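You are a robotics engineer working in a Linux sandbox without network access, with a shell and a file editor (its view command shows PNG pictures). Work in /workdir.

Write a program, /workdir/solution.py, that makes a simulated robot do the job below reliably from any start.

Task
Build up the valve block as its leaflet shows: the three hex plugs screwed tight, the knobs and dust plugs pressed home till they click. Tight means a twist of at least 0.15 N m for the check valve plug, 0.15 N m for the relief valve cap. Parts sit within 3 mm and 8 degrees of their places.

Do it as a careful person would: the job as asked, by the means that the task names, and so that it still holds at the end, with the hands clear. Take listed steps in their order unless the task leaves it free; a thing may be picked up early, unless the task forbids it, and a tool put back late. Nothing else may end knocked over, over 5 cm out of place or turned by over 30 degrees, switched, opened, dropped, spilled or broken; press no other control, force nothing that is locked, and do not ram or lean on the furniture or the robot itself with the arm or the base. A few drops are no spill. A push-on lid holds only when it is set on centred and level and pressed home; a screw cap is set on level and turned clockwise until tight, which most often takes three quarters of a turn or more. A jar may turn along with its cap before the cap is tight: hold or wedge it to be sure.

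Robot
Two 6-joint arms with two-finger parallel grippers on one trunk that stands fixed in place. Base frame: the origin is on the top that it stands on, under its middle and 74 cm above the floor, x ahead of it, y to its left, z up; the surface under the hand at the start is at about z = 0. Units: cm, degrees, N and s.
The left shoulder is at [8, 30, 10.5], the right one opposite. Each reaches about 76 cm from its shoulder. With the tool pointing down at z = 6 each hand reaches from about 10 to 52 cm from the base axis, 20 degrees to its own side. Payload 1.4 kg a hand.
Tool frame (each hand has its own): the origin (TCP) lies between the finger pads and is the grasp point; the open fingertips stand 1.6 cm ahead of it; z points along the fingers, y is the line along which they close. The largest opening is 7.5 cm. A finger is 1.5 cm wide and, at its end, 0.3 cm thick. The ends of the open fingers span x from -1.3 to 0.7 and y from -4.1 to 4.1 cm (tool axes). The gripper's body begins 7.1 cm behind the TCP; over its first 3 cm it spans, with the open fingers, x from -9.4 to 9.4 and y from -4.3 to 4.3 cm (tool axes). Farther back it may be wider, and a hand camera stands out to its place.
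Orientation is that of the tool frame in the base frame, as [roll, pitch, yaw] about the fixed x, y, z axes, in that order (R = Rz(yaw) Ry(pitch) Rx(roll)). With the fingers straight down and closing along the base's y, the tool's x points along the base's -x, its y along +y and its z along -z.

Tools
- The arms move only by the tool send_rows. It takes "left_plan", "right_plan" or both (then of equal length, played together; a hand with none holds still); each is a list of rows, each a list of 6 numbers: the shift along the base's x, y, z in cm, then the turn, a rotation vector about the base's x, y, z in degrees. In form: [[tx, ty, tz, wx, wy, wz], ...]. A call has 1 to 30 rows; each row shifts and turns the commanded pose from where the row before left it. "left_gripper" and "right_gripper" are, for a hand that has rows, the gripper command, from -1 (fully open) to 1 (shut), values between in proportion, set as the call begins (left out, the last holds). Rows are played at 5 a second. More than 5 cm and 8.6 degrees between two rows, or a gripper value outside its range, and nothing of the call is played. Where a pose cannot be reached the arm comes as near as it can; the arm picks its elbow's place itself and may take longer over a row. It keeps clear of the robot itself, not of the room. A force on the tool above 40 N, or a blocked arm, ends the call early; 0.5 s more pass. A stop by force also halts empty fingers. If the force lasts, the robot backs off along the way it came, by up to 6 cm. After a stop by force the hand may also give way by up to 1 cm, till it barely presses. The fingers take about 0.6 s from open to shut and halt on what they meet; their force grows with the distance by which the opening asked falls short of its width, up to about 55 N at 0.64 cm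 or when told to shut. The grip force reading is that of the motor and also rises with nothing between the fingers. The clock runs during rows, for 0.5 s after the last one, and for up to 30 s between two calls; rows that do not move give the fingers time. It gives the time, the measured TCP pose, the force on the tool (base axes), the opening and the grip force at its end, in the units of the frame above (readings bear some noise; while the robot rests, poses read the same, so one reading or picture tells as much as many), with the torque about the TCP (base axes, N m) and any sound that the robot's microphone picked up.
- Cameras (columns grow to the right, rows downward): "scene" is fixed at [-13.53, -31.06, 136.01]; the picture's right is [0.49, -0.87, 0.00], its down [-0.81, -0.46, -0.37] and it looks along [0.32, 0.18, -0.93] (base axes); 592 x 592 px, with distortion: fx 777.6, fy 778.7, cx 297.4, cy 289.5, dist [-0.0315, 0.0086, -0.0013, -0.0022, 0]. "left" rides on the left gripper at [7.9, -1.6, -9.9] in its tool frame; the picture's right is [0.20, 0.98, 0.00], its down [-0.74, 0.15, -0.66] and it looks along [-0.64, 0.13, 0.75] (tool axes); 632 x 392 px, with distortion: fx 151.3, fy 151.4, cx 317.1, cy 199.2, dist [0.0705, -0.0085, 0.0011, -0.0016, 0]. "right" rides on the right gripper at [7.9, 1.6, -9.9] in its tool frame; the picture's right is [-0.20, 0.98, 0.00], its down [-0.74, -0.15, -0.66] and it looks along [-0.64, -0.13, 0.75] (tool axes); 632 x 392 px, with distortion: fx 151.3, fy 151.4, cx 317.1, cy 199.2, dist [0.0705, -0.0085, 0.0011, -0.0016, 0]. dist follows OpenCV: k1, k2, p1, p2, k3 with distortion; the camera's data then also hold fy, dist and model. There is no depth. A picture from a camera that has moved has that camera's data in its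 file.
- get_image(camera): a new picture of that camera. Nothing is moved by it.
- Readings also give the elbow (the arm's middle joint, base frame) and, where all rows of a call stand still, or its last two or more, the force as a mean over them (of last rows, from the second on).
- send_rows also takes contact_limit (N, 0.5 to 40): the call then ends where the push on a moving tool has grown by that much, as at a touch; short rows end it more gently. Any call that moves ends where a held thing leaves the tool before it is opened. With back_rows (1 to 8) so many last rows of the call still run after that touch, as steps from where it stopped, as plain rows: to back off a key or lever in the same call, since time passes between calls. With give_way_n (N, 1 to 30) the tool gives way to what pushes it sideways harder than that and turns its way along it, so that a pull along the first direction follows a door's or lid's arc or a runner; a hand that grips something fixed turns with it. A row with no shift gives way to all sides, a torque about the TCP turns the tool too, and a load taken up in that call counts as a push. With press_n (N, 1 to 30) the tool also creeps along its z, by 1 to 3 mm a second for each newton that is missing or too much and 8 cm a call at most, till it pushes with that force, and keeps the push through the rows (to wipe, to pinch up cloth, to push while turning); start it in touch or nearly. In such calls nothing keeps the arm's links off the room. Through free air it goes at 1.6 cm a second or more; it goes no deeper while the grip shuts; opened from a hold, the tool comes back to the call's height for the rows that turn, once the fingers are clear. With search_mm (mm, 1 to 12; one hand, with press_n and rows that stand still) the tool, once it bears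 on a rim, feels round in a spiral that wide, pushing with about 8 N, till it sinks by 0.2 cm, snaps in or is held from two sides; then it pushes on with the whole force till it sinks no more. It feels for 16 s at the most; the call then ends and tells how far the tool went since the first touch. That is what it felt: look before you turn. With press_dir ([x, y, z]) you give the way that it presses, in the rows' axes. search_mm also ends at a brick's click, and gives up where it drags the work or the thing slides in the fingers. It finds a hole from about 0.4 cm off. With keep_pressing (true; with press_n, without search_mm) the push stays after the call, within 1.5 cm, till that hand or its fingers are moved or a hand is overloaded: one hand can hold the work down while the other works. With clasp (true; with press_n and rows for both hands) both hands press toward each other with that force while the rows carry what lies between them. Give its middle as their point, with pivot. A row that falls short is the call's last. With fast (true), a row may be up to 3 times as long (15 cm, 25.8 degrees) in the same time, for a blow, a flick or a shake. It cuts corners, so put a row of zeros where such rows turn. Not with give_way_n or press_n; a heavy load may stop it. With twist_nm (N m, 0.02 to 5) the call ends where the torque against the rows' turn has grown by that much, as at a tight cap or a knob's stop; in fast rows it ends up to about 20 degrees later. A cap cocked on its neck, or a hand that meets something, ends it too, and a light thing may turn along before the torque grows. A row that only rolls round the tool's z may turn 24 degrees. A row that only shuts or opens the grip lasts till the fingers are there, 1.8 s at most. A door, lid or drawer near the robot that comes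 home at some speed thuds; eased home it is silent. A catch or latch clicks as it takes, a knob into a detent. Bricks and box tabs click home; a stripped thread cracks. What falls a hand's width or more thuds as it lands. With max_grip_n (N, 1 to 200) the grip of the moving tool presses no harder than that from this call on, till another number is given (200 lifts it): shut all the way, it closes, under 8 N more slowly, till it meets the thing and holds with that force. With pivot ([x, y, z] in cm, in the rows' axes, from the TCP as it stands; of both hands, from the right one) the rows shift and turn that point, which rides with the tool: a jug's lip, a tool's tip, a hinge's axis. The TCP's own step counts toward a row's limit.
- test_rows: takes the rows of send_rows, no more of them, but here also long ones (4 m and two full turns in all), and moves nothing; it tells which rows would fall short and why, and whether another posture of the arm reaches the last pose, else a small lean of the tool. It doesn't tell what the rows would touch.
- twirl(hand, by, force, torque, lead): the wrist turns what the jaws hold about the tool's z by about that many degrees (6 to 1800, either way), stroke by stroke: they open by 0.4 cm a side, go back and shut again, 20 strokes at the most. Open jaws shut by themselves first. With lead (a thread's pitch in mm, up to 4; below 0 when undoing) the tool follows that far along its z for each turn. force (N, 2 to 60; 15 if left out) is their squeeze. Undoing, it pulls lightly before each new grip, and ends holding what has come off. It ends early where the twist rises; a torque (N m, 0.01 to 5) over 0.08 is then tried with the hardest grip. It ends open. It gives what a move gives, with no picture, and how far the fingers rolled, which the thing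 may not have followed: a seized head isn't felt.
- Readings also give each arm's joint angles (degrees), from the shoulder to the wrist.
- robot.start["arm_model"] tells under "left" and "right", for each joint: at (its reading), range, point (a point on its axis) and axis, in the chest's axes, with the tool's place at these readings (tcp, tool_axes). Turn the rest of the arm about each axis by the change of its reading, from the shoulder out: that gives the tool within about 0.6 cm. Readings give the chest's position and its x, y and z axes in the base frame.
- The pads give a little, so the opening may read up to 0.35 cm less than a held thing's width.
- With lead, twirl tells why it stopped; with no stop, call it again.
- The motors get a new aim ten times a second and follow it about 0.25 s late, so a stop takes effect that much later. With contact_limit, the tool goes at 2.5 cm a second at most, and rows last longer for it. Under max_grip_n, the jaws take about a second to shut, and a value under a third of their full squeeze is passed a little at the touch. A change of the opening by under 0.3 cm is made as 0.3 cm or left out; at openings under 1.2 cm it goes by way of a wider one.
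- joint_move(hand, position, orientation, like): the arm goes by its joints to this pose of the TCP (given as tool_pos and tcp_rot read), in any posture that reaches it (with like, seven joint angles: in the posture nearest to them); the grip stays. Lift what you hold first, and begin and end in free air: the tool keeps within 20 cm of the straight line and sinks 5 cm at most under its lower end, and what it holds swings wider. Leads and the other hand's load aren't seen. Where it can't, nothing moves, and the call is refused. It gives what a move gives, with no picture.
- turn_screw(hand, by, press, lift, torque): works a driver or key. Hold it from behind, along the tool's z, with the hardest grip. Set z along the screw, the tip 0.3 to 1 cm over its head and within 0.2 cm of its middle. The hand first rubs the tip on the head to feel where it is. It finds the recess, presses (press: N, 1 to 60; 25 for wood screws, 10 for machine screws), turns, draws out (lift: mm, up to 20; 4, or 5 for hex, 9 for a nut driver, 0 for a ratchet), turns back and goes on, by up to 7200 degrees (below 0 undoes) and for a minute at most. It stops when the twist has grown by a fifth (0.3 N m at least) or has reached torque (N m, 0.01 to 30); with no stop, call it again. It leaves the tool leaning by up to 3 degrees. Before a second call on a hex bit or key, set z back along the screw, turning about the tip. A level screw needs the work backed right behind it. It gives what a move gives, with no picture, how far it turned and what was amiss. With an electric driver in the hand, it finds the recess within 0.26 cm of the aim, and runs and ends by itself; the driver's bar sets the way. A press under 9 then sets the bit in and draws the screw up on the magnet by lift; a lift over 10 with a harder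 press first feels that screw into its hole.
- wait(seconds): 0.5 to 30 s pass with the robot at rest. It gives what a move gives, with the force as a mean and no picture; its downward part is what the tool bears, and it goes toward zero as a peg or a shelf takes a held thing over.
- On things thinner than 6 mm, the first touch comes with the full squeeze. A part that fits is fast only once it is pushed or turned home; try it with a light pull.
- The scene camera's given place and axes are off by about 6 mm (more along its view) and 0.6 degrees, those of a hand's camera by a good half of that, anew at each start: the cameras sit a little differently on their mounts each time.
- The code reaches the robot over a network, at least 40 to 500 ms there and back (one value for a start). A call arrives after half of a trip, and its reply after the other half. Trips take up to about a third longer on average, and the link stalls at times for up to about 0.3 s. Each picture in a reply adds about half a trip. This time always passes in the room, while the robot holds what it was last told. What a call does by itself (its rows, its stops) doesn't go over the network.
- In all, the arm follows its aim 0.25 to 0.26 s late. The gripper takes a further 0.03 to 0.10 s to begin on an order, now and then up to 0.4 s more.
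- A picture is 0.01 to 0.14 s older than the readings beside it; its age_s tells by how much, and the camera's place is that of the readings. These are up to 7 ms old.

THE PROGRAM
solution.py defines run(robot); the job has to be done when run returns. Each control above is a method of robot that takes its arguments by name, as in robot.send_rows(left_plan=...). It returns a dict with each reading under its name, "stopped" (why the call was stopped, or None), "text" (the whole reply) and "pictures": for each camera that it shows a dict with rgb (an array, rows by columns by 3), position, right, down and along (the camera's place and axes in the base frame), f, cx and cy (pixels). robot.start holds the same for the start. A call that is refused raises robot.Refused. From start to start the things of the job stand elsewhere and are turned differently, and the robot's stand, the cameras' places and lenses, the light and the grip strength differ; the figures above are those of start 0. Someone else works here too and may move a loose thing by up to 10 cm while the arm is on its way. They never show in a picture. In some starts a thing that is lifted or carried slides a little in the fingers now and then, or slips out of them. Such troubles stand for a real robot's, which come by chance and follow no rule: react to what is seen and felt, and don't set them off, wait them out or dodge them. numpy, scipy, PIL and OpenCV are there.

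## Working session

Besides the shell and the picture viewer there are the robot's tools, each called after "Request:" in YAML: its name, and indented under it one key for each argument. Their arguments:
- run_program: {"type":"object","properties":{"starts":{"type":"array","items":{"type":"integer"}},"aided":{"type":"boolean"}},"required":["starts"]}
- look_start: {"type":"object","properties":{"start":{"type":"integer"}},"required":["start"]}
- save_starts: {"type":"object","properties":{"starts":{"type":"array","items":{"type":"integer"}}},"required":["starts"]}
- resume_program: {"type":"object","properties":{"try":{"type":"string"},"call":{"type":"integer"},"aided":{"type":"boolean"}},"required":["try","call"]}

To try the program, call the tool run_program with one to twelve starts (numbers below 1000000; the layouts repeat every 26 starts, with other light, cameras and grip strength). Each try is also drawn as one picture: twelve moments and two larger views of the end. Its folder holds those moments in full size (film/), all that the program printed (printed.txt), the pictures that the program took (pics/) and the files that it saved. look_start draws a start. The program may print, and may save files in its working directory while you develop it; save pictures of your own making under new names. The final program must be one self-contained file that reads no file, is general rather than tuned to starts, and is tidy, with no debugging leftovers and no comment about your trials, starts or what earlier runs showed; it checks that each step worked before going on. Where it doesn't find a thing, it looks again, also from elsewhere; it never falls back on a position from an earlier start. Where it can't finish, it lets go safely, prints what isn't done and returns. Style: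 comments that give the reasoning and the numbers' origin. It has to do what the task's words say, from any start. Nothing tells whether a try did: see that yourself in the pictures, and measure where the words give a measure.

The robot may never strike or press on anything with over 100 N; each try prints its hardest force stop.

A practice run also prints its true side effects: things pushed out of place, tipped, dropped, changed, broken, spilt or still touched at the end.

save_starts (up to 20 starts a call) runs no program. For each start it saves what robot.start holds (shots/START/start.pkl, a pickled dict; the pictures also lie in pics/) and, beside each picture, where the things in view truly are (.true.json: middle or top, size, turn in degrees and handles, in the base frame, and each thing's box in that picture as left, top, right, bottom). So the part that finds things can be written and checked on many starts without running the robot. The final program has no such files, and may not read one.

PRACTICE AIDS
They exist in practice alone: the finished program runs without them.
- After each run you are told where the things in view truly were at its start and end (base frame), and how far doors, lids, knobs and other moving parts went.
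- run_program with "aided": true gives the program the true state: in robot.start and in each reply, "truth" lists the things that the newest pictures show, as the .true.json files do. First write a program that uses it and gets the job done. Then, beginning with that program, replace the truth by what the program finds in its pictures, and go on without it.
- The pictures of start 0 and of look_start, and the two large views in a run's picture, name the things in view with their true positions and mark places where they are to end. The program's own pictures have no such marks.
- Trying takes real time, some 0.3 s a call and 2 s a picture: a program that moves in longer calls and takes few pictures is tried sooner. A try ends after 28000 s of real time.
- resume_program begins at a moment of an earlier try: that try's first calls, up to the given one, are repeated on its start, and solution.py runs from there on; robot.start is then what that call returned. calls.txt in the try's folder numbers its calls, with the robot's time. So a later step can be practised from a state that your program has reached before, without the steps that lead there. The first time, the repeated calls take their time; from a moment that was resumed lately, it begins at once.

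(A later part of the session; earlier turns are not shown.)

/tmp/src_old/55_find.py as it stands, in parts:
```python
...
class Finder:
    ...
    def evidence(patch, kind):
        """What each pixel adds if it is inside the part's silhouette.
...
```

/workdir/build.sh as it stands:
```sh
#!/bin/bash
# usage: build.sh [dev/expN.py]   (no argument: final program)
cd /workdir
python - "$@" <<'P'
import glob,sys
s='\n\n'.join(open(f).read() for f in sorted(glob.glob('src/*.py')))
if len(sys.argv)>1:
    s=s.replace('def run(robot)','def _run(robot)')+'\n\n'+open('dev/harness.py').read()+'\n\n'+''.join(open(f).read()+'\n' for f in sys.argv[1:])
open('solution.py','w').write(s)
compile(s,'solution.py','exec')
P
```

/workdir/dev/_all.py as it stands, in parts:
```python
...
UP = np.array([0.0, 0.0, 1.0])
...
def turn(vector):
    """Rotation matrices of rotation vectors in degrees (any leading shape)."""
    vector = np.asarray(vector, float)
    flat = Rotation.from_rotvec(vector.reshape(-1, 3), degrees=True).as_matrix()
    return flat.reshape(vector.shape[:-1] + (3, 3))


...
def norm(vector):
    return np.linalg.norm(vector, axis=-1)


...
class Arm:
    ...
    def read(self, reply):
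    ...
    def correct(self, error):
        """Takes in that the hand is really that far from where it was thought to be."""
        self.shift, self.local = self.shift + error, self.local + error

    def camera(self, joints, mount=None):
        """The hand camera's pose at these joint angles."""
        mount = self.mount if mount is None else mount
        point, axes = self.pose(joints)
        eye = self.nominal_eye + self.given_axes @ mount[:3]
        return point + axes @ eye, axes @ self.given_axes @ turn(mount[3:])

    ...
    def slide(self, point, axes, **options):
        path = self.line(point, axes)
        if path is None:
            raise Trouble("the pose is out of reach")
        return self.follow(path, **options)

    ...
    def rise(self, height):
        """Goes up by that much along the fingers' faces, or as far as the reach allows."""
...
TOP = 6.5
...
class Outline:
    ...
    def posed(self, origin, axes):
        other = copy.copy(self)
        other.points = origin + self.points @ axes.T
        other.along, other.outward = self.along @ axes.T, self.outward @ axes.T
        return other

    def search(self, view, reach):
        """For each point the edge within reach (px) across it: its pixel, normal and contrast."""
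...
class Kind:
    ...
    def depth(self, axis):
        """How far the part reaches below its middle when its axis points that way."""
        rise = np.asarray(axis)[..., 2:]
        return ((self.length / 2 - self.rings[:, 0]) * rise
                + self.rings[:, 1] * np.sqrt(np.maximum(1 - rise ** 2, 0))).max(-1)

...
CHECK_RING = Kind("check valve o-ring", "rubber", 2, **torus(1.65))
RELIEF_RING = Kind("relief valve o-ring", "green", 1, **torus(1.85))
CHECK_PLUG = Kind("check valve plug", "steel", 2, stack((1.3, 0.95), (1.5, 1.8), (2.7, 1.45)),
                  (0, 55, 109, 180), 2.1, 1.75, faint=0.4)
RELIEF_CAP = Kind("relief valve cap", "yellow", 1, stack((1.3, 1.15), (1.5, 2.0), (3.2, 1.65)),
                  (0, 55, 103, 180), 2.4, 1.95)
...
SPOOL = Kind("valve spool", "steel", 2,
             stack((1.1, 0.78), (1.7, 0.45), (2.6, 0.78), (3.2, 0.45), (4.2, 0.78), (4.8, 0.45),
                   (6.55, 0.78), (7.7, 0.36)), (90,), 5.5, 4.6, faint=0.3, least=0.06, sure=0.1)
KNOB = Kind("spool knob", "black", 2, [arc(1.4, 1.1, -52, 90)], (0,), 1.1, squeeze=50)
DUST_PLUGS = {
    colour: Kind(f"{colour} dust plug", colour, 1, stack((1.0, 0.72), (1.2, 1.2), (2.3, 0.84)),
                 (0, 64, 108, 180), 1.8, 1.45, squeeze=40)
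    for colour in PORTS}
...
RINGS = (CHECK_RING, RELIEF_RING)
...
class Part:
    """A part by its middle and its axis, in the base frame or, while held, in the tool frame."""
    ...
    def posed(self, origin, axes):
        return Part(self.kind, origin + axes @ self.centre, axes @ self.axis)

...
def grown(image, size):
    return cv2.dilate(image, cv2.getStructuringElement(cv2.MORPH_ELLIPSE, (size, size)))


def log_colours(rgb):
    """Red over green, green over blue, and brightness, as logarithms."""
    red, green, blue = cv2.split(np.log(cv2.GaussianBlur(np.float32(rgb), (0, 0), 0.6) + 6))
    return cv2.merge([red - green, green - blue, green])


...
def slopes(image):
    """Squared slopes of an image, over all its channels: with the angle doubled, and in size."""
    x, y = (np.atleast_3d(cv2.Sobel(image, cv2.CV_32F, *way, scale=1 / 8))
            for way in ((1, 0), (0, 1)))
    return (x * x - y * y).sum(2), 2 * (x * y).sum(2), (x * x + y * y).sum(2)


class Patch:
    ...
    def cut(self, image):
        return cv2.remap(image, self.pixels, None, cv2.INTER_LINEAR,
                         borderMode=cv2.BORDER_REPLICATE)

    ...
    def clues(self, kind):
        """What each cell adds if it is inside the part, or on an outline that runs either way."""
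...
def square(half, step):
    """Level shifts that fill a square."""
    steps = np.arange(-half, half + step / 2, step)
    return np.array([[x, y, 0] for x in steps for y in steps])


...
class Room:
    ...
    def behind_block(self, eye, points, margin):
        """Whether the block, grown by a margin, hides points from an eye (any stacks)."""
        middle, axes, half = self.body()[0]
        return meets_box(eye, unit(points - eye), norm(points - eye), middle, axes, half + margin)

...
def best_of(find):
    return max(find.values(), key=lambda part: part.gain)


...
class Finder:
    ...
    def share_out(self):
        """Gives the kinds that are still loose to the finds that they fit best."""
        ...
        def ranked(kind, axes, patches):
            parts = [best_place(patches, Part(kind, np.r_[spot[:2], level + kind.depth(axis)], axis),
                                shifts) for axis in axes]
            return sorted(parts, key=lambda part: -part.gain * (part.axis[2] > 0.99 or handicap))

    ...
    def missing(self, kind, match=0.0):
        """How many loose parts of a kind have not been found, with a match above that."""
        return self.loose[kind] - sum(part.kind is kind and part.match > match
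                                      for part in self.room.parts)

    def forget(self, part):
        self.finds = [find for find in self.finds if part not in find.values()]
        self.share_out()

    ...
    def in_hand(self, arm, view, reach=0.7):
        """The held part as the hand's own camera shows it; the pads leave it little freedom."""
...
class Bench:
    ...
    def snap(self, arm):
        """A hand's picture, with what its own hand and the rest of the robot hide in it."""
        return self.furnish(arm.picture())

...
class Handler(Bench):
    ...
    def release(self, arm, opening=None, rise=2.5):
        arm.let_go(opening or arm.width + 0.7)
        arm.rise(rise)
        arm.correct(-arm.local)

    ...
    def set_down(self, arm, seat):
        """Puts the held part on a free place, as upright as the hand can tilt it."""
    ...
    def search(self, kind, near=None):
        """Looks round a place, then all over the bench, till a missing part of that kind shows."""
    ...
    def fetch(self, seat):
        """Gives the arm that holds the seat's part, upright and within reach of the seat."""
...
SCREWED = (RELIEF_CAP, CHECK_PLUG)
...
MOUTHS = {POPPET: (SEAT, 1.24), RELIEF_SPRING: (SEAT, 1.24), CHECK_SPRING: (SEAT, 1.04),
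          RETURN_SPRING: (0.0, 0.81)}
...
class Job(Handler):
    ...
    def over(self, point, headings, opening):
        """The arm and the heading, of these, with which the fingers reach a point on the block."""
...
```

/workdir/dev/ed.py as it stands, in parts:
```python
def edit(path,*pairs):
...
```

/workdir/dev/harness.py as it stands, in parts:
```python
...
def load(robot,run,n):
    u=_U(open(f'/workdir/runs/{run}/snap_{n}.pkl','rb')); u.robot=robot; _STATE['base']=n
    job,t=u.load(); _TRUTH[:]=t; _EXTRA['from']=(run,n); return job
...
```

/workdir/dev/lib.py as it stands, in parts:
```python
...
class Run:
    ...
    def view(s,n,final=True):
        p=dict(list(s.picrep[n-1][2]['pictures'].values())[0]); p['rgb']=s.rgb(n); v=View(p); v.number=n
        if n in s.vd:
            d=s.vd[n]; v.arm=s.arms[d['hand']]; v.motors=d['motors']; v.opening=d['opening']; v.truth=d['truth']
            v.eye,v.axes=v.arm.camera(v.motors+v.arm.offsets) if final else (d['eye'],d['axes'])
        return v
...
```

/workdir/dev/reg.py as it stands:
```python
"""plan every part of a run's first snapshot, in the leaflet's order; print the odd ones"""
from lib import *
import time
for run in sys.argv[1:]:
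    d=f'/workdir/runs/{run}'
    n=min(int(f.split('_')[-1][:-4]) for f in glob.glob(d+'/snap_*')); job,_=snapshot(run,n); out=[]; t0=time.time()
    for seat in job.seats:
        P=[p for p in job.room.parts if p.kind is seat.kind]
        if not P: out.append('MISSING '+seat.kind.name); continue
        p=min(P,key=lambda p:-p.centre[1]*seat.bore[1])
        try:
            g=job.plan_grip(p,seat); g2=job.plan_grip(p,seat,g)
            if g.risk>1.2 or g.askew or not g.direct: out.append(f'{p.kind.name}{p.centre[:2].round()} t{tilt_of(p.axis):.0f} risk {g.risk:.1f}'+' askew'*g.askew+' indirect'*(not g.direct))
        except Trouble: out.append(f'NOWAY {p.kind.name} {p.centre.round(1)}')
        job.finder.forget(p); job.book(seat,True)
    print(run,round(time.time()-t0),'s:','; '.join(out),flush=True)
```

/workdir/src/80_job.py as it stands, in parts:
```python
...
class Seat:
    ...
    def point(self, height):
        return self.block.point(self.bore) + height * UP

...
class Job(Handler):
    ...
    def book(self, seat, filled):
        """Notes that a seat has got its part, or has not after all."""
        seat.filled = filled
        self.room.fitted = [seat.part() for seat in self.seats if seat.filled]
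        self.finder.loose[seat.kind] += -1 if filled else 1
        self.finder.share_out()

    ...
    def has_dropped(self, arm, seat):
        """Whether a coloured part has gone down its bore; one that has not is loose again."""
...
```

View /workdir/v/a.png

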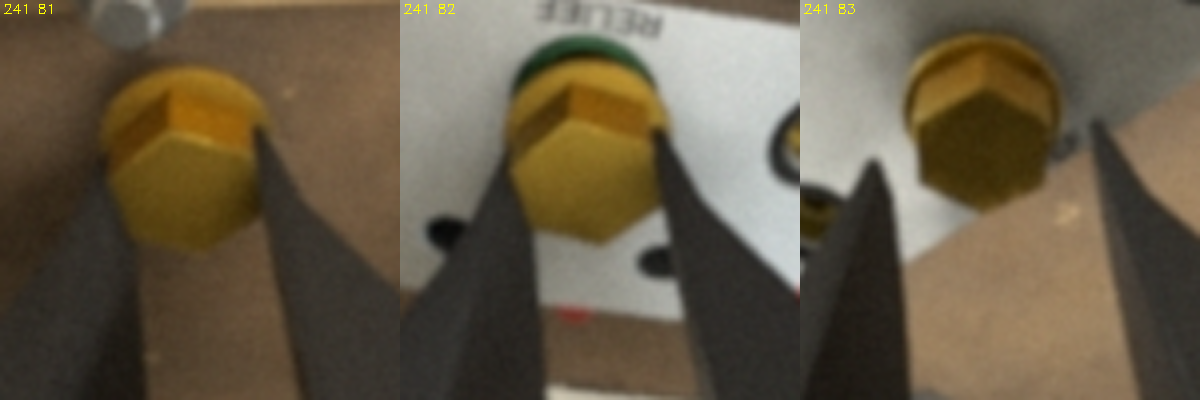

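```bash
cd /workdir/dev && cat ed.py && cat > e1.py <<'E'
from ed import edit
edit('20',
("""        if short or free and norm(self.force) > self.FRICTION:
""","""        if short or free and norm(self.force) > self.FRICTION + 2 * far:  # more while it moves
"""))
edit('40',
("""    def scores(self, part):
        \"\"\"The part's score at each shift by whole cells, and the most that it could score.\"\"\"
""","""    def evenness(self):
        \"\"\"What each cell adds if it is on a flat end face, which is lit alike all over.\"\"\"
        if "even" not in self.evidence:
            size = slopes(log_colours(self.cut(self.view.rgb))[..., 2])[2]
            self.evidence["even"] = (0.7 - 2 * size / (size + (0.5 * self.step) ** 2)) * (
                1 - grown(1 - self.known, 3)) * self.step ** 2
        return self.evidence["even"]

    def scores(self, part, faces):
        \"\"\"The part's score at each shift by whole cells, and the most that it could score.

        Its faces tell its poses apart, but not it from the bare bench, so they count on demand.
        \"\"\"
"""),
("""        return (cv2.matchTemplate(self.clues(kind), shape[inner, inner], cv2.TM_CCORR),
                most * self.step ** 2)
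""","""        scores = cv2.matchTemplate(self.clues(kind), shape[inner, inner], cv2.TM_CCORR)
        if faces:
            face = np.float32((drawing > 1.9) & (grown(size, 3) < 0.003))
            scores += cv2.matchTemplate(self.evenness(), face[inner, inner], cv2.TM_CCORR)
        return scores, most * self.step ** 2
"""),
("def best_place(patches, part, shifts):","def best_place(patches, part, shifts, faces=False):"),
("patch.scores(part)\n","patch.scores(part, faces)\n"))
edit('55',
("""        handicap = 0.98 if""","""        handicap = 0.96 if"""),
("""            parts = [best_place(patches, Part(kind, np.r_[spot[:2], level + kind.depth(axis)], axis),
                                shifts) for axis in axes]
""","""            parts = [Part(kind, np.r_[spot[:2], level + kind.depth(axis)], axis) for axis in axes]
            parts = [best_place(patches, part, shifts, True) for part in parts]
"""),
("""            part, *rivals = ranked(kind, likely + [UP] * (0 in kind.rests), patches)
""","""            pose, *rivals = ranked(kind, likely + [UP] * (0 in kind.rests), patches)
"""),
("""            if abs(part.axis[2]) < 0.99:
                part = ranked(kind, turn(np.outer(range(-15, 16, 5), UP)) @ part.axis, patches)[0]
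            part.doubtful = any(rival.gain > 0.87 * part.gain for rival in rivals
""","""            if abs(pose.axis[2]) < 0.99:
                pose = ranked(kind, turn(np.outer(range(-15, 16, 5), UP)) @ pose.axis, patches)[0]
            part = best_place(patches, pose, square(0.3, 0.1))
            part.doubtful = any(rival.gain > 0.87 * pose.gain for rival in rivals
"""))
edit('70',
("""        least, most = (0.25, 0.85) if ring else (kind.width - 0.4, 1.1 * kind.width + 0.1)
""","""        least, most = kind.width - 0.4, kind.width + (0.3 if kind in SCREWED else 0.02)
        if ring:
            least, most = 0.25, 0.85
"""),
("""        if part.axis[2] < 0.99 or grip.askew:
            least, most = 0.6""","""        elif part.axis[2] < 0.99 or grip.askew or part.perched and kind in MOUTHS:
            least, most = 0.6"""),
("""        arm.slide(point + 2.3 * UP, grip.axes, speed=5.0, rest=3, free=False)
        self.finder.forget(part)
        if part.perched:
""","""        if kind in MOUTHS:
            self.finder.forget(part)
        arm.slide(point + 2.3 * UP, grip.axes, speed=5.0, rest=3, free=False)
        self.finder.forget(part)
        if part.perched:
"""),
("""            arm.load = self.finder.in_hand(arm, self.snap(arm))
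""","""            if self.room.behind_block(arm.camera(arm.joints)[0], part.centre + 2.3 * UP, 1.0):
                arm.rise(4.0)
            found = self.finder.in_hand(arm, self.snap(arm))
            arm.load = found if found.seen else held
"""))
E
grep -n "SCREWED\|CLICKED\|MOUTHS" ../src/*.py | cut -c1-110
```

```text
def edit(path,*pairs):
    path=path if path.startswith('/') else __import__('glob').glob('/workdir/src/'+path+'*')[0]
    s=open(path).read()
    for p in pairs:
        if len(p)==2:
            a,b=p; assert s.count(a)==1,(path,a,s.count(a)); s=s.replace(a,b)
        else:
            a,z,b=p; assert s.count(a)==1,(path,a,s.count(a)); i=s.index(a); j=s.index(z,i+1) if z else len(s); s=s[:i]+b+s[j:]
    open(path,'w').write(s)
../src/70_handle.py:172:        ready = (upright or kind is SPOOL) and not (part.perched and kind in MOUTHS)
../src/80_job.py:42:SCREWED = (RELIEF_CAP, CHECK_PLUG)
../src/80_job.py:43:CLICKED = (KNOB, *DUST_PLUGS.values())
../src/80_job.py:45:MOUTHS = {POPPET: (SEAT, 1.24), RELIEF_SPRING: (SEAT, 1.24), CHECK_SPRING: (SEAT, 1.04),
../src/80_job.py:251:            if seat.kind in CLICKED:
../src/80_job.py:264:        view, (depth, radius) = self.fitted_view(self.snap(arm)), MOUTHS[seat.kind]
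../src/80_job.py:277:        if seat.kind in SCREWED:
../src/80_job.py:279:        if seat.kind not in (*RINGS, *MOUTHS):
../src/80_job.py:300:                if (0 < missing == self.finder.missing(seat.kind) and seat.kind not in CL
```

```bash
cd /workdir/dev && python - <<'E'
s=open('e1.py').read()
a=s.index('("""        arm.slide(point + 2.3 * UP'); b=s.index('("""            arm.load = self.finder.in_hand')
s=s[:a]+s[b:]
s=s.replace("or part.perched and kind in MOUTHS:","or part.lodged:")
s+='''
edit('40',
("""    @property
    def seen(self):""","""    @property
    def lodged(self):
        \\"\\"\\"Whether it is stuck in the mouth of its bore, where it leans by an unknown angle.\\"\\"\\"
        return self.perched and self.kind not in (SPOOL, KNOB, *RINGS)

    @property
    def seen(self):"""),
("""RINGS = (CHECK_RING, RELIEF_RING)
""","""RINGS = (CHECK_RING, RELIEF_RING)
SCREWED = (RELIEF_CAP, CHECK_PLUG)
CLICKED = (KNOB, *DUST_PLUGS.values())
"""))
edit('70',
("""        # What has lodged in a bore leans by an unknown angle, so it is stood on the bench first.
        ready = (upright or kind is SPOOL) and not (part.perched and kind in MOUTHS)
""","""        ready = (upright or kind is SPOOL) and not part.lodged
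"""),
("""        self.failures = []  # the grips that did not work
""","""        self.failures = []  # the grips that did not work
        self.unfound = 0  # how many of its kind were missing when a part was last taken
"""),
("""        ring = kind in RINGS
        if part.centre[2] < TOP - 1:
""","""        ring, self.unfound = kind in RINGS, self.finder.missing(kind)
        if part.lodged:  # a touch may send it down
            self.finder.forget(part)
        if part.centre[2] < TOP - 1:
"""),
("""        self.finder.finds = [find for find in self.finder.finds
                             if best_of(find).kind is KNOB or not best_of(find).perched]
""","""        self.finder.finds = [find for find in self.finder.finds if not (
            best_of(find).perched and best_of(find).kind in (SPOOL, *RINGS))]
"""),
("""        if part.perched:
            self.finder.emptied""","""        if part.perched and not part.lodged:
            self.finder.emptied"""))
edit('80',
("""SCREWED = (RELIEF_CAP, CHECK_PLUG)
CLICKED = (KNOB, *DUST_PLUGS.values())
""",""),
("(0.2, -0.2), (-0.2, 0.2)]","(0.2, -0.2), (-0.2, 0.2), (0.6, 0), (-0.6, 0)]"),
("        arm = self.fetch(seat)\\n","        arm = self.holder or self.fetch(seat)\\n"),
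("""        self.seats = []

""","""        self.seats = []

    @property
    def holder(self):
        return next((arm for arm in self.arms if arm.load is not None), None)

"""),
("""            self.finder.finds.append({seat.kind: part})
""","""            self.finder.finds.append({seat.kind: part})
            self.finder.share_out()
"""),
("""            self.search(seat.kind, seat.point(0))
""",""),
("    def recover(self, seat, trouble):","    def persist",
"""    def trace(self, arm, seat, place):
        \\"\\"\\"Looks for a part that has got away at that place.

        What was right over its bore and shows nowhere else has gone into it.
        \\"\\"\\"
        kind, above = seat.kind, norm((place - seat.point(0))[:2]) < 2.0
        if not (above and kind in MOUTHS) or self.has_dropped(arm, seat):
            self.search(kind, place)
        if above and self.finder.missing(kind) > self.unfound and kind not in CLICKED:
            self.book(seat, True)
        self.unfound = self.finder.missing(kind)

    def recover(self, seat, trouble):
        \\"\\"\\"Gets the hands clear, and puts down what they hold if there is a place for it.\\"\\"\\"
        for arm in [arm for arm in self.able if arm.load is not None or not arm.folded]:
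            place = (arm.load.posed(*arm.pose()).centre if arm.load else arm.pose()[0])
            if arm.load is not None and not isinstance(trouble, Dropped):
                arm.rise(2.5)
                arm.correct(-arm.local)
                if seat.kind is not SPOOL:  # that cannot be stood on the bench
                    self.set_down(arm, seat)
                continue
            self.release(arm, (arm.held_width if arm.load else arm.width) + 0.6, 2.0)
            if self.finder.missing(seat.kind) > self.unfound:
                self.trace(arm, seat, place)

"""),
("""        trouble, self.failures = None, []
""","""        trouble, self.failures, self.unfound = None, [], self.finder.missing(seat.kind)
"""),
("if attempt % 3 == 0 and attempt and not seat.filled:","if attempt % 3 == 0 and attempt and not (seat.filled or self.holder):"))
'''
open('e1.py','w').write(s)
E
python e1.py && sed -n '/def has_dropped/,/def prepare/p' ../src/80_job.py
```

```text
    def has_dropped(self, arm, seat):
        """Whether a coloured part has gone down its bore; one that has not is loose again."""
        view, (depth, radius) = self.fitted_view(self.snap(arm)), MOUTHS[seat.kind]
        if not self.finder.sticks_out(view, seat.kind, seat.point(-depth), radius):
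            return True
        stuck = self.finder.locate([view], seat.part(seat.aim), 0.6)
        stuck.perched = True
        lying = self.finder.identify([view], stuck.centre, TOP, [seat.kind]).get(seat.kind, stuck)
        part = max(stuck, lying, key=lambda part: part.gain)
        if part.match > 0.35:
            self.finder.finds.append({seat.kind: part})
            self.finder.share_out()
        return part.match <= 0.35

    def is_in(self, seat, arm):
        """Sees a part home that has been let go. The others were felt or heard going in."""
        if seat.kind in SCREWED:
            return self.tighten(seat)
        if seat.kind not in (*RINGS, *MOUTHS):
            return True
        arm = arm or self.over(seat.point(TIP + 0.2), HEADINGS[::3], WIDE)[0]
        return self.centre_ring(arm, seat) if seat.kind in RINGS else self.has_dropped(arm, seat)

    def fit(self, seat):
        """Builds one part in. After a trouble it goes on from where it was."""
        if not self.is_in(seat, None if seat.filled else self.place(seat)):
            self.book(seat, False)
            raise Trouble(f"the {seat.kind.name} is not in its seat")
        seat.done = True

    def trace(self, arm, seat, place):
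        """Looks for a part that has got away at that place.

        What was right over its bore and shows nowhere else has gone into it.
        """
        kind, above = seat.kind, norm((place - seat.point(0))[:2]) < 2.0
        if not (above and kind in MOUTHS) or self.has_dropped(arm, seat):
            self.search(kind, place)
        if above and self.finder.missing(kind) > self.unfound and kind not in CLICKED:
            self.book(seat, True)
        self.unfound = self.finder.missing(kind)

    def recover(self, seat, trouble):
        """Gets the hands clear, and puts down what they hold if there is a place for it."""
        for arm in [arm for arm in self.able if arm.load is not None or not arm.folded]:
            place = (arm.load.posed(*arm.pose()).centre if arm.load else arm.pose()[0])
            if arm.load is not None and not isinstance(trouble, Dropped):
                arm.rise(2.5)
                arm.correct(-arm.local)
                if seat.kind is not SPOOL:  # that cannot be stood on the bench
                    self.set_down(arm, seat)
                continue
            self.release(arm, (arm.held_width if arm.load else arm.width) + 0.6, 2.0)
            if self.finder.missing(seat.kind) > self.unfound:
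                self.trace(arm, seat, place)

    def persist(self, seat):
        """Tries a step till it is done, with a fresh look at everything after every third try."""
        trouble, self.failures, self.unfound = None, [], self.finder.missing(seat.kind)
        for attempt in range(10):
            try:
                if trouble is not None:
                    self.recover(seat, trouble)
                if attempt % 3 == 0 and attempt and not (seat.filled or self.holder):
                    self.take_stock()
                return self.fit(seat)
            except SETBACKS as new:
                trouble = new
        raise trouble

    def prepare(self):
```

```bash
cd /workdir/dev && export OMP_NUM_THREADS=1 && cat stock.py | head -40; (time python stock.py 35 235 236 237 240 241 > /tmp/s1.txt 2>&1 &  python stock.py 33 182 183 186 190 194 197 > /tmp/s2.txt 2>&1; wait); cat /tmp/s1.txt /tmp/s2.txt | cut -c1-220
```

```text
"""stock.py RUN starts: first stock anew vs truth"""
from lib import *
import json,time
for s in sys.argv[2:]:
    s=int(s); r=Run((int(sys.argv[1]),s)); N=int(re.search(r' p(\d+) .* block',open(r.dir+'/notes.txt').read()).group(1))
    T=things(r) ; r.vd={n:d for n,d in r.vd.items() if n<=N}; b=bench(r); V=[v for v in b.views if v.number>6]; find_furniture(b.room,V); F=Finder(b.room); t=time.time()
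    F.look_in_trays(V,True); F.discover(V)
    print(s,len(b.room.parts),len(F.finds),round(time.time()-t),'s missing',[k.name for k in KINDS if F.missing(k)],'weak',[(q.kind.name,q.centre.round(1).tolist(),round(float(q.match),2)) for q in b.room.parts if q.match<q.kind.sure or q.kind is BALL and min([9]+[norm(q.centre-u['centre']) for u in T if u['name']=='steel ball'])>1.2],
      'spare',[(best_of(f).kind.name,best_of(f).centre.round().tolist(),round(float(best_of(f).match),2)) for f in F.finds if not any(p in b.room.parts for p in f.values())],flush=True)
235 20 21 36 s missing [] weak [] spare [('check valve plug', [25.0, 18.0, 2.0], 0.29)]
236 20 20 37 s missing [] weak [] spare []
237 20 20 23 s missing [] weak [] spare []
240 20 20 36 s missing [] weak [] spare []
241 20 20 35 s missing [] weak [] spare []
182 20 22 36 s missing [] weak [] spare [('check valve plug', [32.0, -14.0, 2.0], 0.37), ('steel ball', [25.0, -13.0, 2.0], 0.32)]
183 20 21 40 s missing [] weak [] spare [('steel ball', [25.0, -9.0, 2.0], 0.26)]
186 20 20 30 s missing [] weak [] spare []
190 20 20 28 s missing [] weak [] spare []
194 20 22 26 s missing [] weak [('check valve plug', [41.3, 27.9, 1.8], 0.33)] spare [('steel ball', [32.0, -10.0, 1.0], 0.24), ('steel ball', [32.0, -6.0, 1.0], 0.23)]
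197 20 21 28 s missing [] weak [] spare [('check valve plug', [24.0, 3.0, 3.0], 0.21)]
real	3m0.524s
user	2m58.601s
sys	0m0.408s
```

```bash
cd /workdir/dev && export OMP_NUM_THREADS=1 && timeout 400 python reg.py 035_start240 2>&1 | tail -5; cd .. && ./build.sh dev/job.py && python -m pyflakes solution.py 2>&1 | head
```

```text
035_start240 24 s: check spring[32. -2.] t0 risk 1.8; return spring[30. 13.] t0 risk 1.6
python3.13: No module named pyflakes
```

Request:
run_program:
  starts: [208,212,213,216,270,245,220,247,222,223]
  aided: true

```text
start 208: the program ran to its end; ended at 1966 s after 1004 calls; force stops 0; side effects: none; picture: runs/036_start208/film.png
truly, at the start (base frame, cm): steel ball middle [47.6, 26.6, 1.0], turned 126.0 degrees; check spring middle [39.7, 36.6, 1.0], turned -165.0 degrees; check valve o-ring middle [22.3, 32.2, 2.9], turned -90.0 degrees; return spring middle [32.5, 8.5, 1.1], turned 88.0 degrees; valve spool middle [39.7, 26.0, 4.5], turned -90.0 degrees; steel ball middle [33.1, -23.4, 2.8], turned 1.0 degrees; check spring middle [18.4, 4.3, 1.0], turned 58.0 degrees; check valve o-ring middle [22.3, -32.6, 2.9], turned -90.0 degrees; return spring middle [32.0, -41.7, 1.1], turned 22.0 degrees; valve spool middle [39.7, -26.4, 4.5], turned -90.0 degrees; relief poppet middle [26.7, 19.3, 2.7], turned -86.0 degrees; relief spring middle [18.0, 34.5, 1.4], turned -23.0 degrees; relief valve o-ring middle [33.9, -32.6, 2.9], turned -90.0 degrees; check valve plug middle [20.4, 25.1, 3.2], turned -30.0 degrees; spool knob middle [37.7, 14.0, 1.3], turned -94.0 degrees; dust plug middle [30.5, 36.5, 1.2], turned -164.0 degrees
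truly, at the end (base frame, cm): valve spool middle [28.7, 3.1, 6.7], turned -108.0 degrees; valve spool middle [28.7, -3.5, 6.7], turned -109.0 degrees; check valve plug middle [23.6, 6.4, 6.6], turned -81.0 degrees; spool knob middle [28.7, 3.1, 10.7], turned -44.0 degrees; dust plug middle [28.7, 9.3, 6.7], turned 65.0 degrees; check valve plug middle [23.6, -6.8, 6.6], turned -72.0 degrees; spool knob middle [28.7, -3.5, 10.7], turned 141.0 degrees; dust plug middle [28.7, -9.7, 6.7], turned -67.0 degrees; relief valve cap middle [23.6, -0.2, 6.8], turned 120.0 degrees; plain bush middle [24.2, 43.3, 2.6], turned -90.0 degrees; plain bush middle [24.2, 49.5, 2.6], turned -90.0 degrees; blind bush middle [30.4, 43.3, 1.6], turned -90.0 degrees; valve parts board middle [30.9, -26.4, 1.5], turned -89.0 degrees; flanged bush middle [30.4, 49.5, 1.6], turned -90.0 degrees; shaft cap middle [36.4, 43.3, 2.5], turned -90.0 degrees; dowel pin middle [24.2, 55.7, 3.0], turned -90.0 degrees
The valve block is built up.
calls 1004 pics 144 cpu 106

start 212: the program ran to its end; ended at 2243 s after 1144 calls; force stops 0; side effects: none; picture: runs/036_start212/film.png
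truly, at the start (base frame, cm): steel ball middle [17.2, -8.9, 1.0], turned -122.0 degrees; check spring middle [15.7, -20.7, 1.0], turned -62.0 degrees; check valve o-ring middle [22.3, 2.2, 2.9], turned -90.0 degrees; valve spool middle [39.7, -4.0, 4.5], turned -90.0 degrees; steel ball middle [46.9, -61.9, 1.0], turned -157.0 degrees; check spring middle [15.4, -47.4, 1.0], turned -9.0 degrees; check valve o-ring middle [22.3, -62.6, 2.9], turned -90.0 degrees; return spring middle [18.1, -61.3, 1.1], turned -88.0 degrees; valve spool middle [39.7, -56.4, 4.5], turned -90.0 degrees; relief poppet middle [17.7, -4.4, 0.9], turned 70.0 degrees; relief spring middle [33.3, -16.4, 1.4], turned 11.0 degrees; relief valve o-ring middle [33.9, -62.6, 2.9], turned -90.0 degrees; check valve plug middle [48.2, -1.2, 1.4], turned 49.0 degrees; spool knob middle [44.6, 5.0, 1.4], turned -75.0 degrees; dust plug middle [16.5, -39.1, 1.2], turned 170.0 degrees; check valve plug middle [41.3, -62.7, 3.2], turned 83.0 degrees
truly, at the end (base frame, cm): valve spool middle [28.7, -26.9, 6.7], turned -54.0 degrees; valve spool middle [28.7, -33.5, 6.7], turned -138.0 degrees; check valve plug middle [23.6, -23.6, 6.6], turned 8.0 degrees; spool knob middle [28.7, -26.9, 10.7], turned -55.0 degrees; dust plug middle [28.7, -20.7, 6.7], turned -89.0 degrees; check valve plug middle [23.6, -36.8, 6.6], turned 100.0 degrees; spool knob middle [28.7, -33.5, 10.7], turned -10.0 degrees; dust plug middle [28.7, -39.7, 6.7], turned -178.0 degrees; relief valve cap middle [23.6, -30.2, 6.8], turned 88.0 degrees; dowel pin middle [24.2, 31.9, 3.0], turned -90.0 degrees; thick washer middle [30.4, 31.9, 2.9], turned -90.0 degrees; pump base middle [25.5, 48.8, 4.0], turned -90.0 degrees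; dowel pin middle [24.2, 25.7, 3.0], turned -90.0 degrees; thick washer middle [30.4, 25.7, 2.9], turned -90.0 degrees; knurled nut middle [36.6, 31.9, 2.6], turned -90.0 degrees; plain bush middle [24.2, 19.5, 2.6], turned -90.0 degrees
The valve block is built up.
calls 1144 pics 168 cpu 136

start 213: the program ran to its end; ended at 2113 s after 1127 calls; force stops 0; side effects: none; picture: runs/036_start213/film.png
truly, at the start (base frame, cm): steel ball middle [36.4, 8.6, 1.0], turned 161.0 degrees; check spring middle [16.4, 12.6, 1.0], turned -54.0 degrees; check valve o-ring middle [22.3, 32.2, 2.9], turned -90.0 degrees; return spring middle [33.0, 6.7, 1.1], turned -12.0 degrees; valve spool middle [39.7, 26.0, 4.5], turned -90.0 degrees; steel ball middle [17.9, -22.9, 1.0], turned 175.0 degrees; check spring middle [32.0, -38.3, 1.0], turned -39.0 degrees; check valve o-ring middle [22.3, -32.6, 2.9], turned -90.0 degrees; return spring middle [18.2, -12.3, 1.1], turned 66.0 degrees; valve spool middle [39.7, -26.4, 4.5], turned -90.0 degrees; relief poppet middle [40.1, 1.8, 0.9], turned 73.0 degrees; relief spring middle [43.6, 23.2, 1.4], turned -85.0 degrees; relief valve o-ring middle [33.9, -32.6, 2.9], turned -90.0 degrees; spool knob middle [46.1, 6.9, 1.3], turned 83.0 degrees; dust plug middle [11.9, 10.0, 1.2], turned -127.0 degrees; check valve plug middle [14.9, -4.2, 1.4], turned -164.0 degrees
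truly, at the end (base frame, cm): 
Stopped, as there is no place for the spool knob. Not built in: spool knob, red dust plug, blue dust plug.
calls 1127 pics 159 cpu 143

start 216: the program ran to its end; ended at 5323 s after 2580 calls; force stops 0; side effects: none; picture: runs/036_start216/film.png
truly, at the start (base frame, cm): steel ball middle [36.7, -8.9, 1.0], turned -7.0 degrees; check spring middle [12.9, 18.6, 1.0], turned 158.0 degrees; check valve o-ring middle [22.3, 22.2, 2.9], turned -90.0 degrees; return spring middle [39.1, 20.7, 2.9], turned 142.0 degrees; valve spool middle [39.7, 16.0, 4.5], turned -90.0 degrees; steel ball middle [45.3, -38.6, 1.0], turned -113.0 degrees; check spring middle [41.3, -16.6, 1.0], turned -25.0 degrees; return spring middle [23.1, -33.1, 2.9], turned 15.0 degrees; valve spool middle [40.0, -35.6, 4.5], turned -91.0 degrees; relief poppet middle [22.1, 15.6, 2.7], turned -131.0 degrees; relief spring middle [35.5, 3.8, 1.0], turned -22.0 degrees; relief valve o-ring middle [34.1, -41.8, 2.9], turned -91.0 degrees; check valve plug middle [14.7, 9.6, 1.4], turned 68.0 degrees; spool knob middle [45.1, 16.2, 1.3], turned 83.0 degrees; dust plug middle [50.3, 18.8, 1.2], turned 36.0 degrees; check valve plug middle [17.9, -8.5, 1.4], turned -42.0 degrees
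truly, at the end (base frame, cm): valve spool middle [28.7, -6.9, 6.7], turned -130.0 degrees; valve spool middle [28.7, -13.5, 6.7], turned -46.0 degrees; check valve plug middle [23.6, -3.6, 6.6], turned 62.0 degrees; spool knob middle [28.7, -6.9, 10.7], turned 22.0 degrees; dust plug middle [50.3, 18.8, 1.2], turned 36.0 degrees; check valve plug middle [23.6, -16.8, 6.6], turned -150.0 degrees; spool knob middle [28.6, -0.7, 7.5], turned 158.0 degrees; dust plug middle [21.7, -24.0, 1.1], turned 128.0 degrees; relief valve cap middle [23.6, -10.2, 6.8], turned -64.0 degrees; plain bush middle [24.2, 39.5, 2.6], turned -90.0 degrees; plain bush middle [24.2, 33.3, 2.6], turned -90.0 degrees; thick washer middle [30.4, 45.7, 2.9], turned -90.0 degrees; flanged bush middle [30.4, 39.5, 1.6], turned -90.0 degrees; blind bush middle [30.4, 33.3, 1.6], turned -90.0 degrees; valve parts board middle [31.7, -35.3, 1.5], turned -90.0 degrees; pump parts board middle [33.5, 42.6, 1.5], turned -90.0 degrees
Stopped, as the spool knob does not go in. Not built in: spool knob, red dust plug, blue dust plug.
calls 2580 pics 380 cpu 246

start 270: the program ran to its end; ended at 2107 s after 1101 calls; force stops 1, the hardest at 40 N; side effects: none; picture: runs/036_start270/film.png
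truly, at the start (base frame, cm): steel ball middle [15.8, 22.0, 1.0], turned 160.0 degrees; check spring middle [21.9, 26.9, 1.0], turned -105.0 degrees; check valve o-ring middle [22.3, 22.2, 2.9], turned -90.0 degrees; return spring middle [16.6, -1.9, 1.1], turned 72.0 degrees; valve spool middle [39.7, 16.0, 4.5], turned -90.0 degrees; steel ball middle [17.9, -31.6, 1.0], turned 25.0 degrees; check spring middle [44.2, -44.5, 0.9], turned 86.0 degrees; return spring middle [30.4, -35.1, 2.9], turned -154.0 degrees; valve spool middle [40.0, -39.4, 4.5], turned -91.0 degrees; relief poppet middle [15.1, 4.2, 0.9], turned 35.0 degrees; relief spring middle [45.2, 24.0, 1.4], turned 42.0 degrees; relief valve o-ring middle [34.1, -45.5, 2.9], turned -91.0 degrees; check valve plug middle [29.0, 19.8, 3.2], turned -158.0 degrees; spool knob middle [39.9, 24.4, 3.1], turned -55.0 degrees; dust plug middle [15.6, 14.3, 1.2], turned 126.0 degrees; check valve plug middle [40.5, -22.7, 1.4], turned 61.0 degrees
truly, at the end (base frame, cm): valve spool middle [28.7, -6.9, 6.7], turned -129.0 degrees; valve spool middle [28.7, -13.5, 6.7], turned -37.0 degrees; check valve plug middle [23.6, -3.6, 6.6], turned 164.0 degrees; spool knob middle [28.7, -6.9, 10.7], turned 156.0 degrees; dust plug middle [28.7, -0.7, 6.7], turned 144.0 degrees; check valve plug middle [23.6, -16.8, 6.6], turned 101.0 degrees; spool knob middle [28.7, -13.5, 10.7], turned 94.0 degrees; dust plug middle [28.7, -19.7, 6.7], turned 4.0 degrees; relief valve cap middle [23.6, -10.2, 6.8], turned -133.0 degrees; plain bush middle [24.2, 39.5, 2.6], turned -90.0 degrees; plain bush middle [24.2, 33.3, 2.6], turned -90.0 degrees; flanged bush middle [30.4, 39.5, 1.6], turned -90.0 degrees; blind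 bush middle [30.4, 33.3, 1.6], turned -90.0 degrees; pump parts board middle [33.5, 42.6, 1.5], turned -90.0 degrees; shaft seal middle [36.6, 39.5, 2.2], turned -90.0 degrees; shaft cap middle [36.4, 33.3, 2.5], turned -90.0 degrees
The valve block is built up.
calls 1101 pics 152 cpu 101

start 245: the program ran to its end; ended at 1964 s after 985 calls; force stops 0; side effects: none; picture: runs/036_start245/film.png
truly, at the start (base frame, cm): steel ball middle [27.7, 18.4, 2.8], turned 59.0 degrees; check spring middle [35.3, 3.3, 1.0], turned 144.0 degrees; check valve o-ring middle [22.3, 22.2, 2.9], turned -90.0 degrees; return spring middle [38.7, 8.1, 2.9], turned -175.0 degrees; valve spool middle [39.7, 16.0, 4.5], turned -90.0 degrees; check spring middle [32.3, -25.0, 1.0], turned -25.0 degrees; check valve o-ring middle [22.3, -42.6, 2.9], turned -90.0 degrees; return spring middle [16.8, -25.7, 1.1], turned -27.0 degrees; valve spool middle [39.7, -36.4, 4.5], turned -90.0 degrees; relief poppet middle [14.8, 10.3, 0.9], turned -126.0 degrees; relief spring middle [14.0, -4.4, 1.4], turned 173.0 degrees; relief valve o-ring middle [33.9, -42.6, 2.9], turned -90.0 degrees; check valve plug middle [18.2, -19.8, 1.4], turned -46.0 degrees; spool knob middle [17.5, 19.0, 1.3], turned -87.0 degrees; dust plug middle [39.6, -12.8, 1.2], turned 141.0 degrees; check valve plug middle [28.3, -36.8, 3.2], turned 113.0 degrees
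truly, at the end (base frame, cm): valve spool middle [28.7, -6.9, 6.7], turned -116.0 degrees; valve spool middle [28.7, -13.5, 6.7], turned -40.0 degrees; check valve plug middle [23.6, -3.6, 6.6], turned 0.0 degrees; spool knob middle [28.7, -6.9, 10.7], turned -136.0 degrees; dust plug middle [28.7, -0.7, 6.7], turned 121.0 degrees; check valve plug middle [23.6, -16.8, 6.6], turned 159.0 degrees; spool knob middle [28.7, -13.5, 10.7], turned 177.0 degrees; dust plug middle [28.7, -19.7, 6.7], turned 21.0 degrees; relief valve cap middle [23.6, -10.2, 6.8], turned 11.0 degrees; plain bush middle [24.2, 39.5, 2.6], turned -90.0 degrees; dowel pin middle [24.2, 45.7, 3.0], turned -90.0 degrees; plain bush middle [24.2, 33.3, 2.6], turned -90.0 degrees; flanged bush middle [30.4, 39.5, 1.6], turned -90.0 degrees; blind bush middle [30.4, 33.3, 1.6], turned -90.0 degrees; valve parts board middle [31.2, -36.4, 1.5], turned -90.0 degrees; pump parts board middle [33.5, 42.6, 1.5], turned -90.0 degrees
The valve block is built up.
calls 985 pics 142 cpu 112

start 220: the program ran to its end; ended at 2047 s after 1013 calls; force stops 0; side effects: none; picture: runs/036_start220/film.png
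truly, at the start (base frame, cm): steel ball middle [17.5, -10.1, 1.0], turned -26.0 degrees; check spring middle [17.3, 1.0, 1.0], turned 171.0 degrees; check valve o-ring middle [23.1, 22.2, 2.9], turned -93.0 degrees; return spring middle [39.9, 19.9, 2.9], turned -4.0 degrees; valve spool middle [40.2, 15.2, 4.5], turned -93.0 degrees; steel ball middle [36.6, -37.4, 2.8], turned 103.0 degrees; check spring middle [23.3, -25.2, 1.0], turned 158.0 degrees; check valve o-ring middle [23.2, -44.3, 2.9], turned -88.0 degrees; return spring middle [15.7, -46.6, 1.1], turned -79.0 degrees; valve spool middle [40.4, -37.6, 4.5], turned -88.0 degrees; relief poppet middle [34.3, -17.0, 0.9], turned 23.0 degrees; relief spring middle [41.2, 1.0, 1.4], turned 110.0 degrees; relief valve o-ring middle [34.8, -44.0, 2.9], turned -88.0 degrees; check valve plug middle [41.9, 28.1, 1.7], turned -162.0 degrees; spool knob middle [14.3, 21.0, 1.3], turned 47.0 degrees; dust plug middle [39.3, -21.7, 1.2], turned 150.0 degrees
truly, at the end (base frame, cm): valve spool middle [28.7, -6.9, 6.7], turned -132.0 degrees; valve spool middle [28.7, -13.5, 6.7], turned 8.0 degrees; check valve plug middle [23.6, -3.6, 6.6], turned 122.0 degrees; spool knob middle [28.7, -6.9, 10.7], turned 136.0 degrees; dust plug middle [28.7, -0.7, 6.7], turned 173.0 degrees; check valve plug middle [23.6, -16.8, 6.6], turned 99.0 degrees; spool knob middle [28.7, -13.5, 10.7], turned 169.0 degrees; dust plug middle [28.7, -19.7, 6.7], turned 92.0 degrees; relief valve cap middle [23.6, -10.2, 6.8], turned 39.0 degrees; plain bush middle [24.2, 39.5, 2.6], turned -90.0 degrees; dowel pin middle [24.2, 45.7, 3.0], turned -90.0 degrees; plain bush middle [24.2, 33.3, 2.6], turned -90.0 degrees; thick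 washer middle [30.4, 45.7, 2.9], turned -90.0 degrees; flanged bush middle [30.4, 39.5, 1.6], turned -90.0 degrees; blind bush middle [30.4, 33.3, 1.6], turned -90.0 degrees; dowel pin middle [24.2, 51.9, 3.0], turned -90.0 degrees
The valve block is built up.
calls 1013 pics 159 cpu 115

start 247: the program ran to its end; ended at 1460 s after 708 calls; force stops 1, the hardest at 40 N; side effects: none; picture: runs/036_start247/film.png
truly, at the start (base frame, cm): steel ball middle [39.4, -7.4, 1.0], turned 90.0 degrees; check spring middle [27.2, 8.5, 2.8], turned -54.0 degrees; check valve o-ring middle [20.8, 11.5, 2.9], turned -85.0 degrees; return spring middle [40.5, -17.5, 1.1], turned 173.0 degrees; valve spool middle [38.6, 6.7, 4.5], turned -85.0 degrees; steel ball middle [30.7, -62.5, 1.0], turned 121.0 degrees; check spring middle [38.2, -54.0, 2.8], turned 140.0 degrees; check valve o-ring middle [22.3, -52.6, 2.9], turned -90.0 degrees; return spring middle [34.5, -42.8, 2.9], turned 81.0 degrees; valve spool middle [39.7, -46.4, 4.5], turned -90.0 degrees; relief poppet middle [14.3, -1.9, 0.9], turned -110.0 degrees; relief spring middle [13.1, 15.2, 1.4], turned 106.0 degrees; relief valve o-ring middle [33.9, -52.6, 2.9], turned -90.0 degrees; check valve plug middle [34.9, -21.7, 1.4], turned -2.0 degrees; spool knob middle [37.1, 12.8, 3.1], turned 10.0 degrees; dust plug middle [9.2, -0.5, 1.2], turned 168.0 degrees
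truly, at the end (base frame, cm): check spring middle [23.6, -13.5, 4.1], turned -86.0 degrees; check valve o-ring middle [23.6, -13.6, 6.2], turned -125.0 degrees; return spring middle [40.5, -17.5, 1.1], turned 173.0 degrees; valve spool middle [38.6, 6.7, 4.5], turned -84.0 degrees; steel ball middle [23.5, -26.8, 2.5], turned 95.0 degrees; check spring middle [23.6, -26.7, 4.1], turned -174.0 degrees; check valve o-ring middle [22.7, -52.5, 2.9], turned -87.0 degrees; return spring middle [34.7, -42.7, 2.9], turned 82.0 degrees; valve spool middle [40.0, -46.1, 4.5], turned -89.0 degrees; relief poppet middle [23.7, -20.2, 1.5], turned -162.0 degrees; relief spring middle [23.6, -20.3, 3.8], turned 108.0 degrees; relief valve o-ring middle [23.5, -20.2, 6.3], turned -45.0 degrees; check valve plug middle [34.9, -21.7, 1.4], turned -2.0 degrees; spool knob middle [37.1, 12.8, 3.1], turned 10.0 degrees; dust plug middle [9.2, -0.5, 1.2], turned 168.0 degrees; check valve plug middle [36.8, -33.9, 1.4], turned -165.0 degrees
Stopped, as there is no way to take the check valve o-ring. Not built in: check valve o-ring, relief valve cap, check valve plug, check valve plug, return spring, return spring, valve spool, valve spool, spool knob, spool knob, red dust plug, blue dust plug.
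calls 708 pics 217 cpu 167

start 222: the program ran to its end; ended at 1942 s after 1013 calls; force stops 0; side effects: none; picture: runs/036_start222/film.png
truly, at the start (base frame, cm): steel ball middle [32.8, 18.3, 2.8], turned 73.0 degrees; check spring middle [29.4, 13.0, 1.0], turned 55.0 degrees; check valve o-ring middle [22.3, 34.5, 2.9], turned -95.0 degrees; return spring middle [39.6, 5.0, 1.1], turned 26.0 degrees; valve spool middle [39.1, 26.7, 4.5], turned -95.0 degrees; steel ball middle [16.1, 3.4, 1.0], turned 82.0 degrees; check spring middle [18.3, -12.7, 1.0], turned 167.0 degrees; check valve o-ring middle [23.2, -31.4, 2.9], turned -89.0 degrees; return spring middle [26.6, -41.6, 1.1], turned 15.0 degrees; valve spool middle [40.6, -25.0, 4.5], turned -89.0 degrees; relief poppet middle [15.1, 27.1, 0.9], turned -33.0 degrees; relief spring middle [46.6, 33.0, 1.4], turned -156.0 degrees; relief valve o-ring middle [34.8, -31.3, 2.9], turned -89.0 degrees; check valve plug middle [47.5, 25.1, 1.4], turned 128.0 degrees; spool knob middle [32.8, 33.9, 3.1], turned -118.0 degrees; dust plug middle [38.2, 11.1, 1.2], turned 13.0 degrees
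truly, at the end (base frame, cm): valve spool middle [28.7, 3.1, 6.7], turned -146.0 degrees; valve spool middle [28.7, -3.5, 6.7], turned -50.0 degrees; check valve plug middle [23.6, 6.4, 6.6], turned 9.0 degrees; spool knob middle [28.7, 3.1, 10.7], turned -178.0 degrees; dust plug middle [28.7, 9.3, 6.7], turned 23.0 degrees; check valve plug middle [23.6, -6.8, 6.6], turned -128.0 degrees; spool knob middle [28.7, -3.5, 10.7], turned 141.0 degrees; dust plug middle [28.7, -9.7, 6.7], turned -20.0 degrees; relief valve cap middle [23.6, -0.2, 6.8], turned -179.0 degrees; plain bush middle [24.2, 43.3, 2.6], turned -90.0 degrees; blind bush middle [30.4, 43.3, 1.6], turned -90.0 degrees; plain bush middle [24.2, 49.5, 2.6], turned -90.0 degrees; valve parts board middle [32.0, -24.9, 1.5], turned -89.0 degrees; flanged bush middle [30.4, 49.5, 1.6], turned -90.0 degrees; shaft cap middle [36.4, 43.3, 2.5], turned -90.0 degrees; valve parts board middle [30.4, 27.7, 1.5], turned -96.0 degrees
The valve block is built up.
calls 1013 pics 143 cpu 124

start 223: the program ran to its end; ended at 2083 s after 1077 calls; force stops 0; side effects: none; picture: runs/036_start223/film.png
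truly, at the start (base frame, cm): steel ball middle [16.4, 25.1, 1.0], turned -49.0 degrees; check spring middle [46.4, 15.5, 1.0], turned -54.0 degrees; check valve o-ring middle [22.3, 22.2, 2.9], turned -90.0 degrees; return spring middle [44.1, 25.4, 1.1], turned -69.0 degrees; valve spool middle [39.7, 16.0, 4.5], turned -90.0 degrees; steel ball middle [12.8, -4.1, 1.0], turned 120.0 degrees; check spring middle [42.0, -24.7, 1.0], turned 160.0 degrees; return spring middle [37.2, -18.9, 1.1], turned 89.0 degrees; valve spool middle [39.7, -36.4, 4.5], turned -90.0 degrees; relief poppet middle [33.6, 5.7, 1.0], turned -20.0 degrees; relief spring middle [38.5, -4.0, 1.4], turned 148.0 degrees; relief valve o-ring middle [33.9, -42.6, 2.9], turned -90.0 degrees; check valve plug middle [14.5, 1.5, 1.4], turned -106.0 degrees; spool knob middle [38.1, 26.9, 1.3], turned -164.0 degrees; dust plug middle [7.6, 10.6, 1.2], turned 113.0 degrees; check valve plug middle [17.2, -19.9, 1.4], turned 135.0 degrees
truly, at the end (base frame, cm): valve spool middle [28.7, -6.9, 6.7], turned -125.0 degrees; valve spool middle [28.7, -13.5, 6.7], turned -39.0 degrees; check valve plug middle [23.6, -3.6, 6.6], turned -86.0 degrees; spool knob middle [28.7, -6.9, 10.7], turned -130.0 degrees; dust plug middle [28.7, -0.7, 6.7], turned 134.0 degrees; check valve plug middle [23.6, -16.8, 6.6], turned 160.0 degrees; spool knob middle [28.7, -13.5, 10.7], turned 15.0 degrees; dust plug middle [28.7, -19.7, 6.7], turned 158.0 degrees; relief valve cap middle [23.6, -10.2, 6.8], turned 117.0 degrees; plain bush middle [24.2, 39.5, 2.6], turned -90.0 degrees; dowel pin middle [24.2, 45.7, 3.0], turned -90.0 degrees; plain bush middle [24.2, 33.3, 2.6], turned -90.0 degrees; thick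 washer middle [30.4, 45.7, 2.9], turned -90.0 degrees; flanged bush middle [30.4, 39.5, 1.6], turned -90.0 degrees; blind bush middle [30.4, 33.3, 1.6], turned -90.0 degrees; valve parts board middle [31.1, -36.3, 1.5], turned -90.0 degrees
The valve block is built up.
calls 1077 pics 160 cpu 132
```

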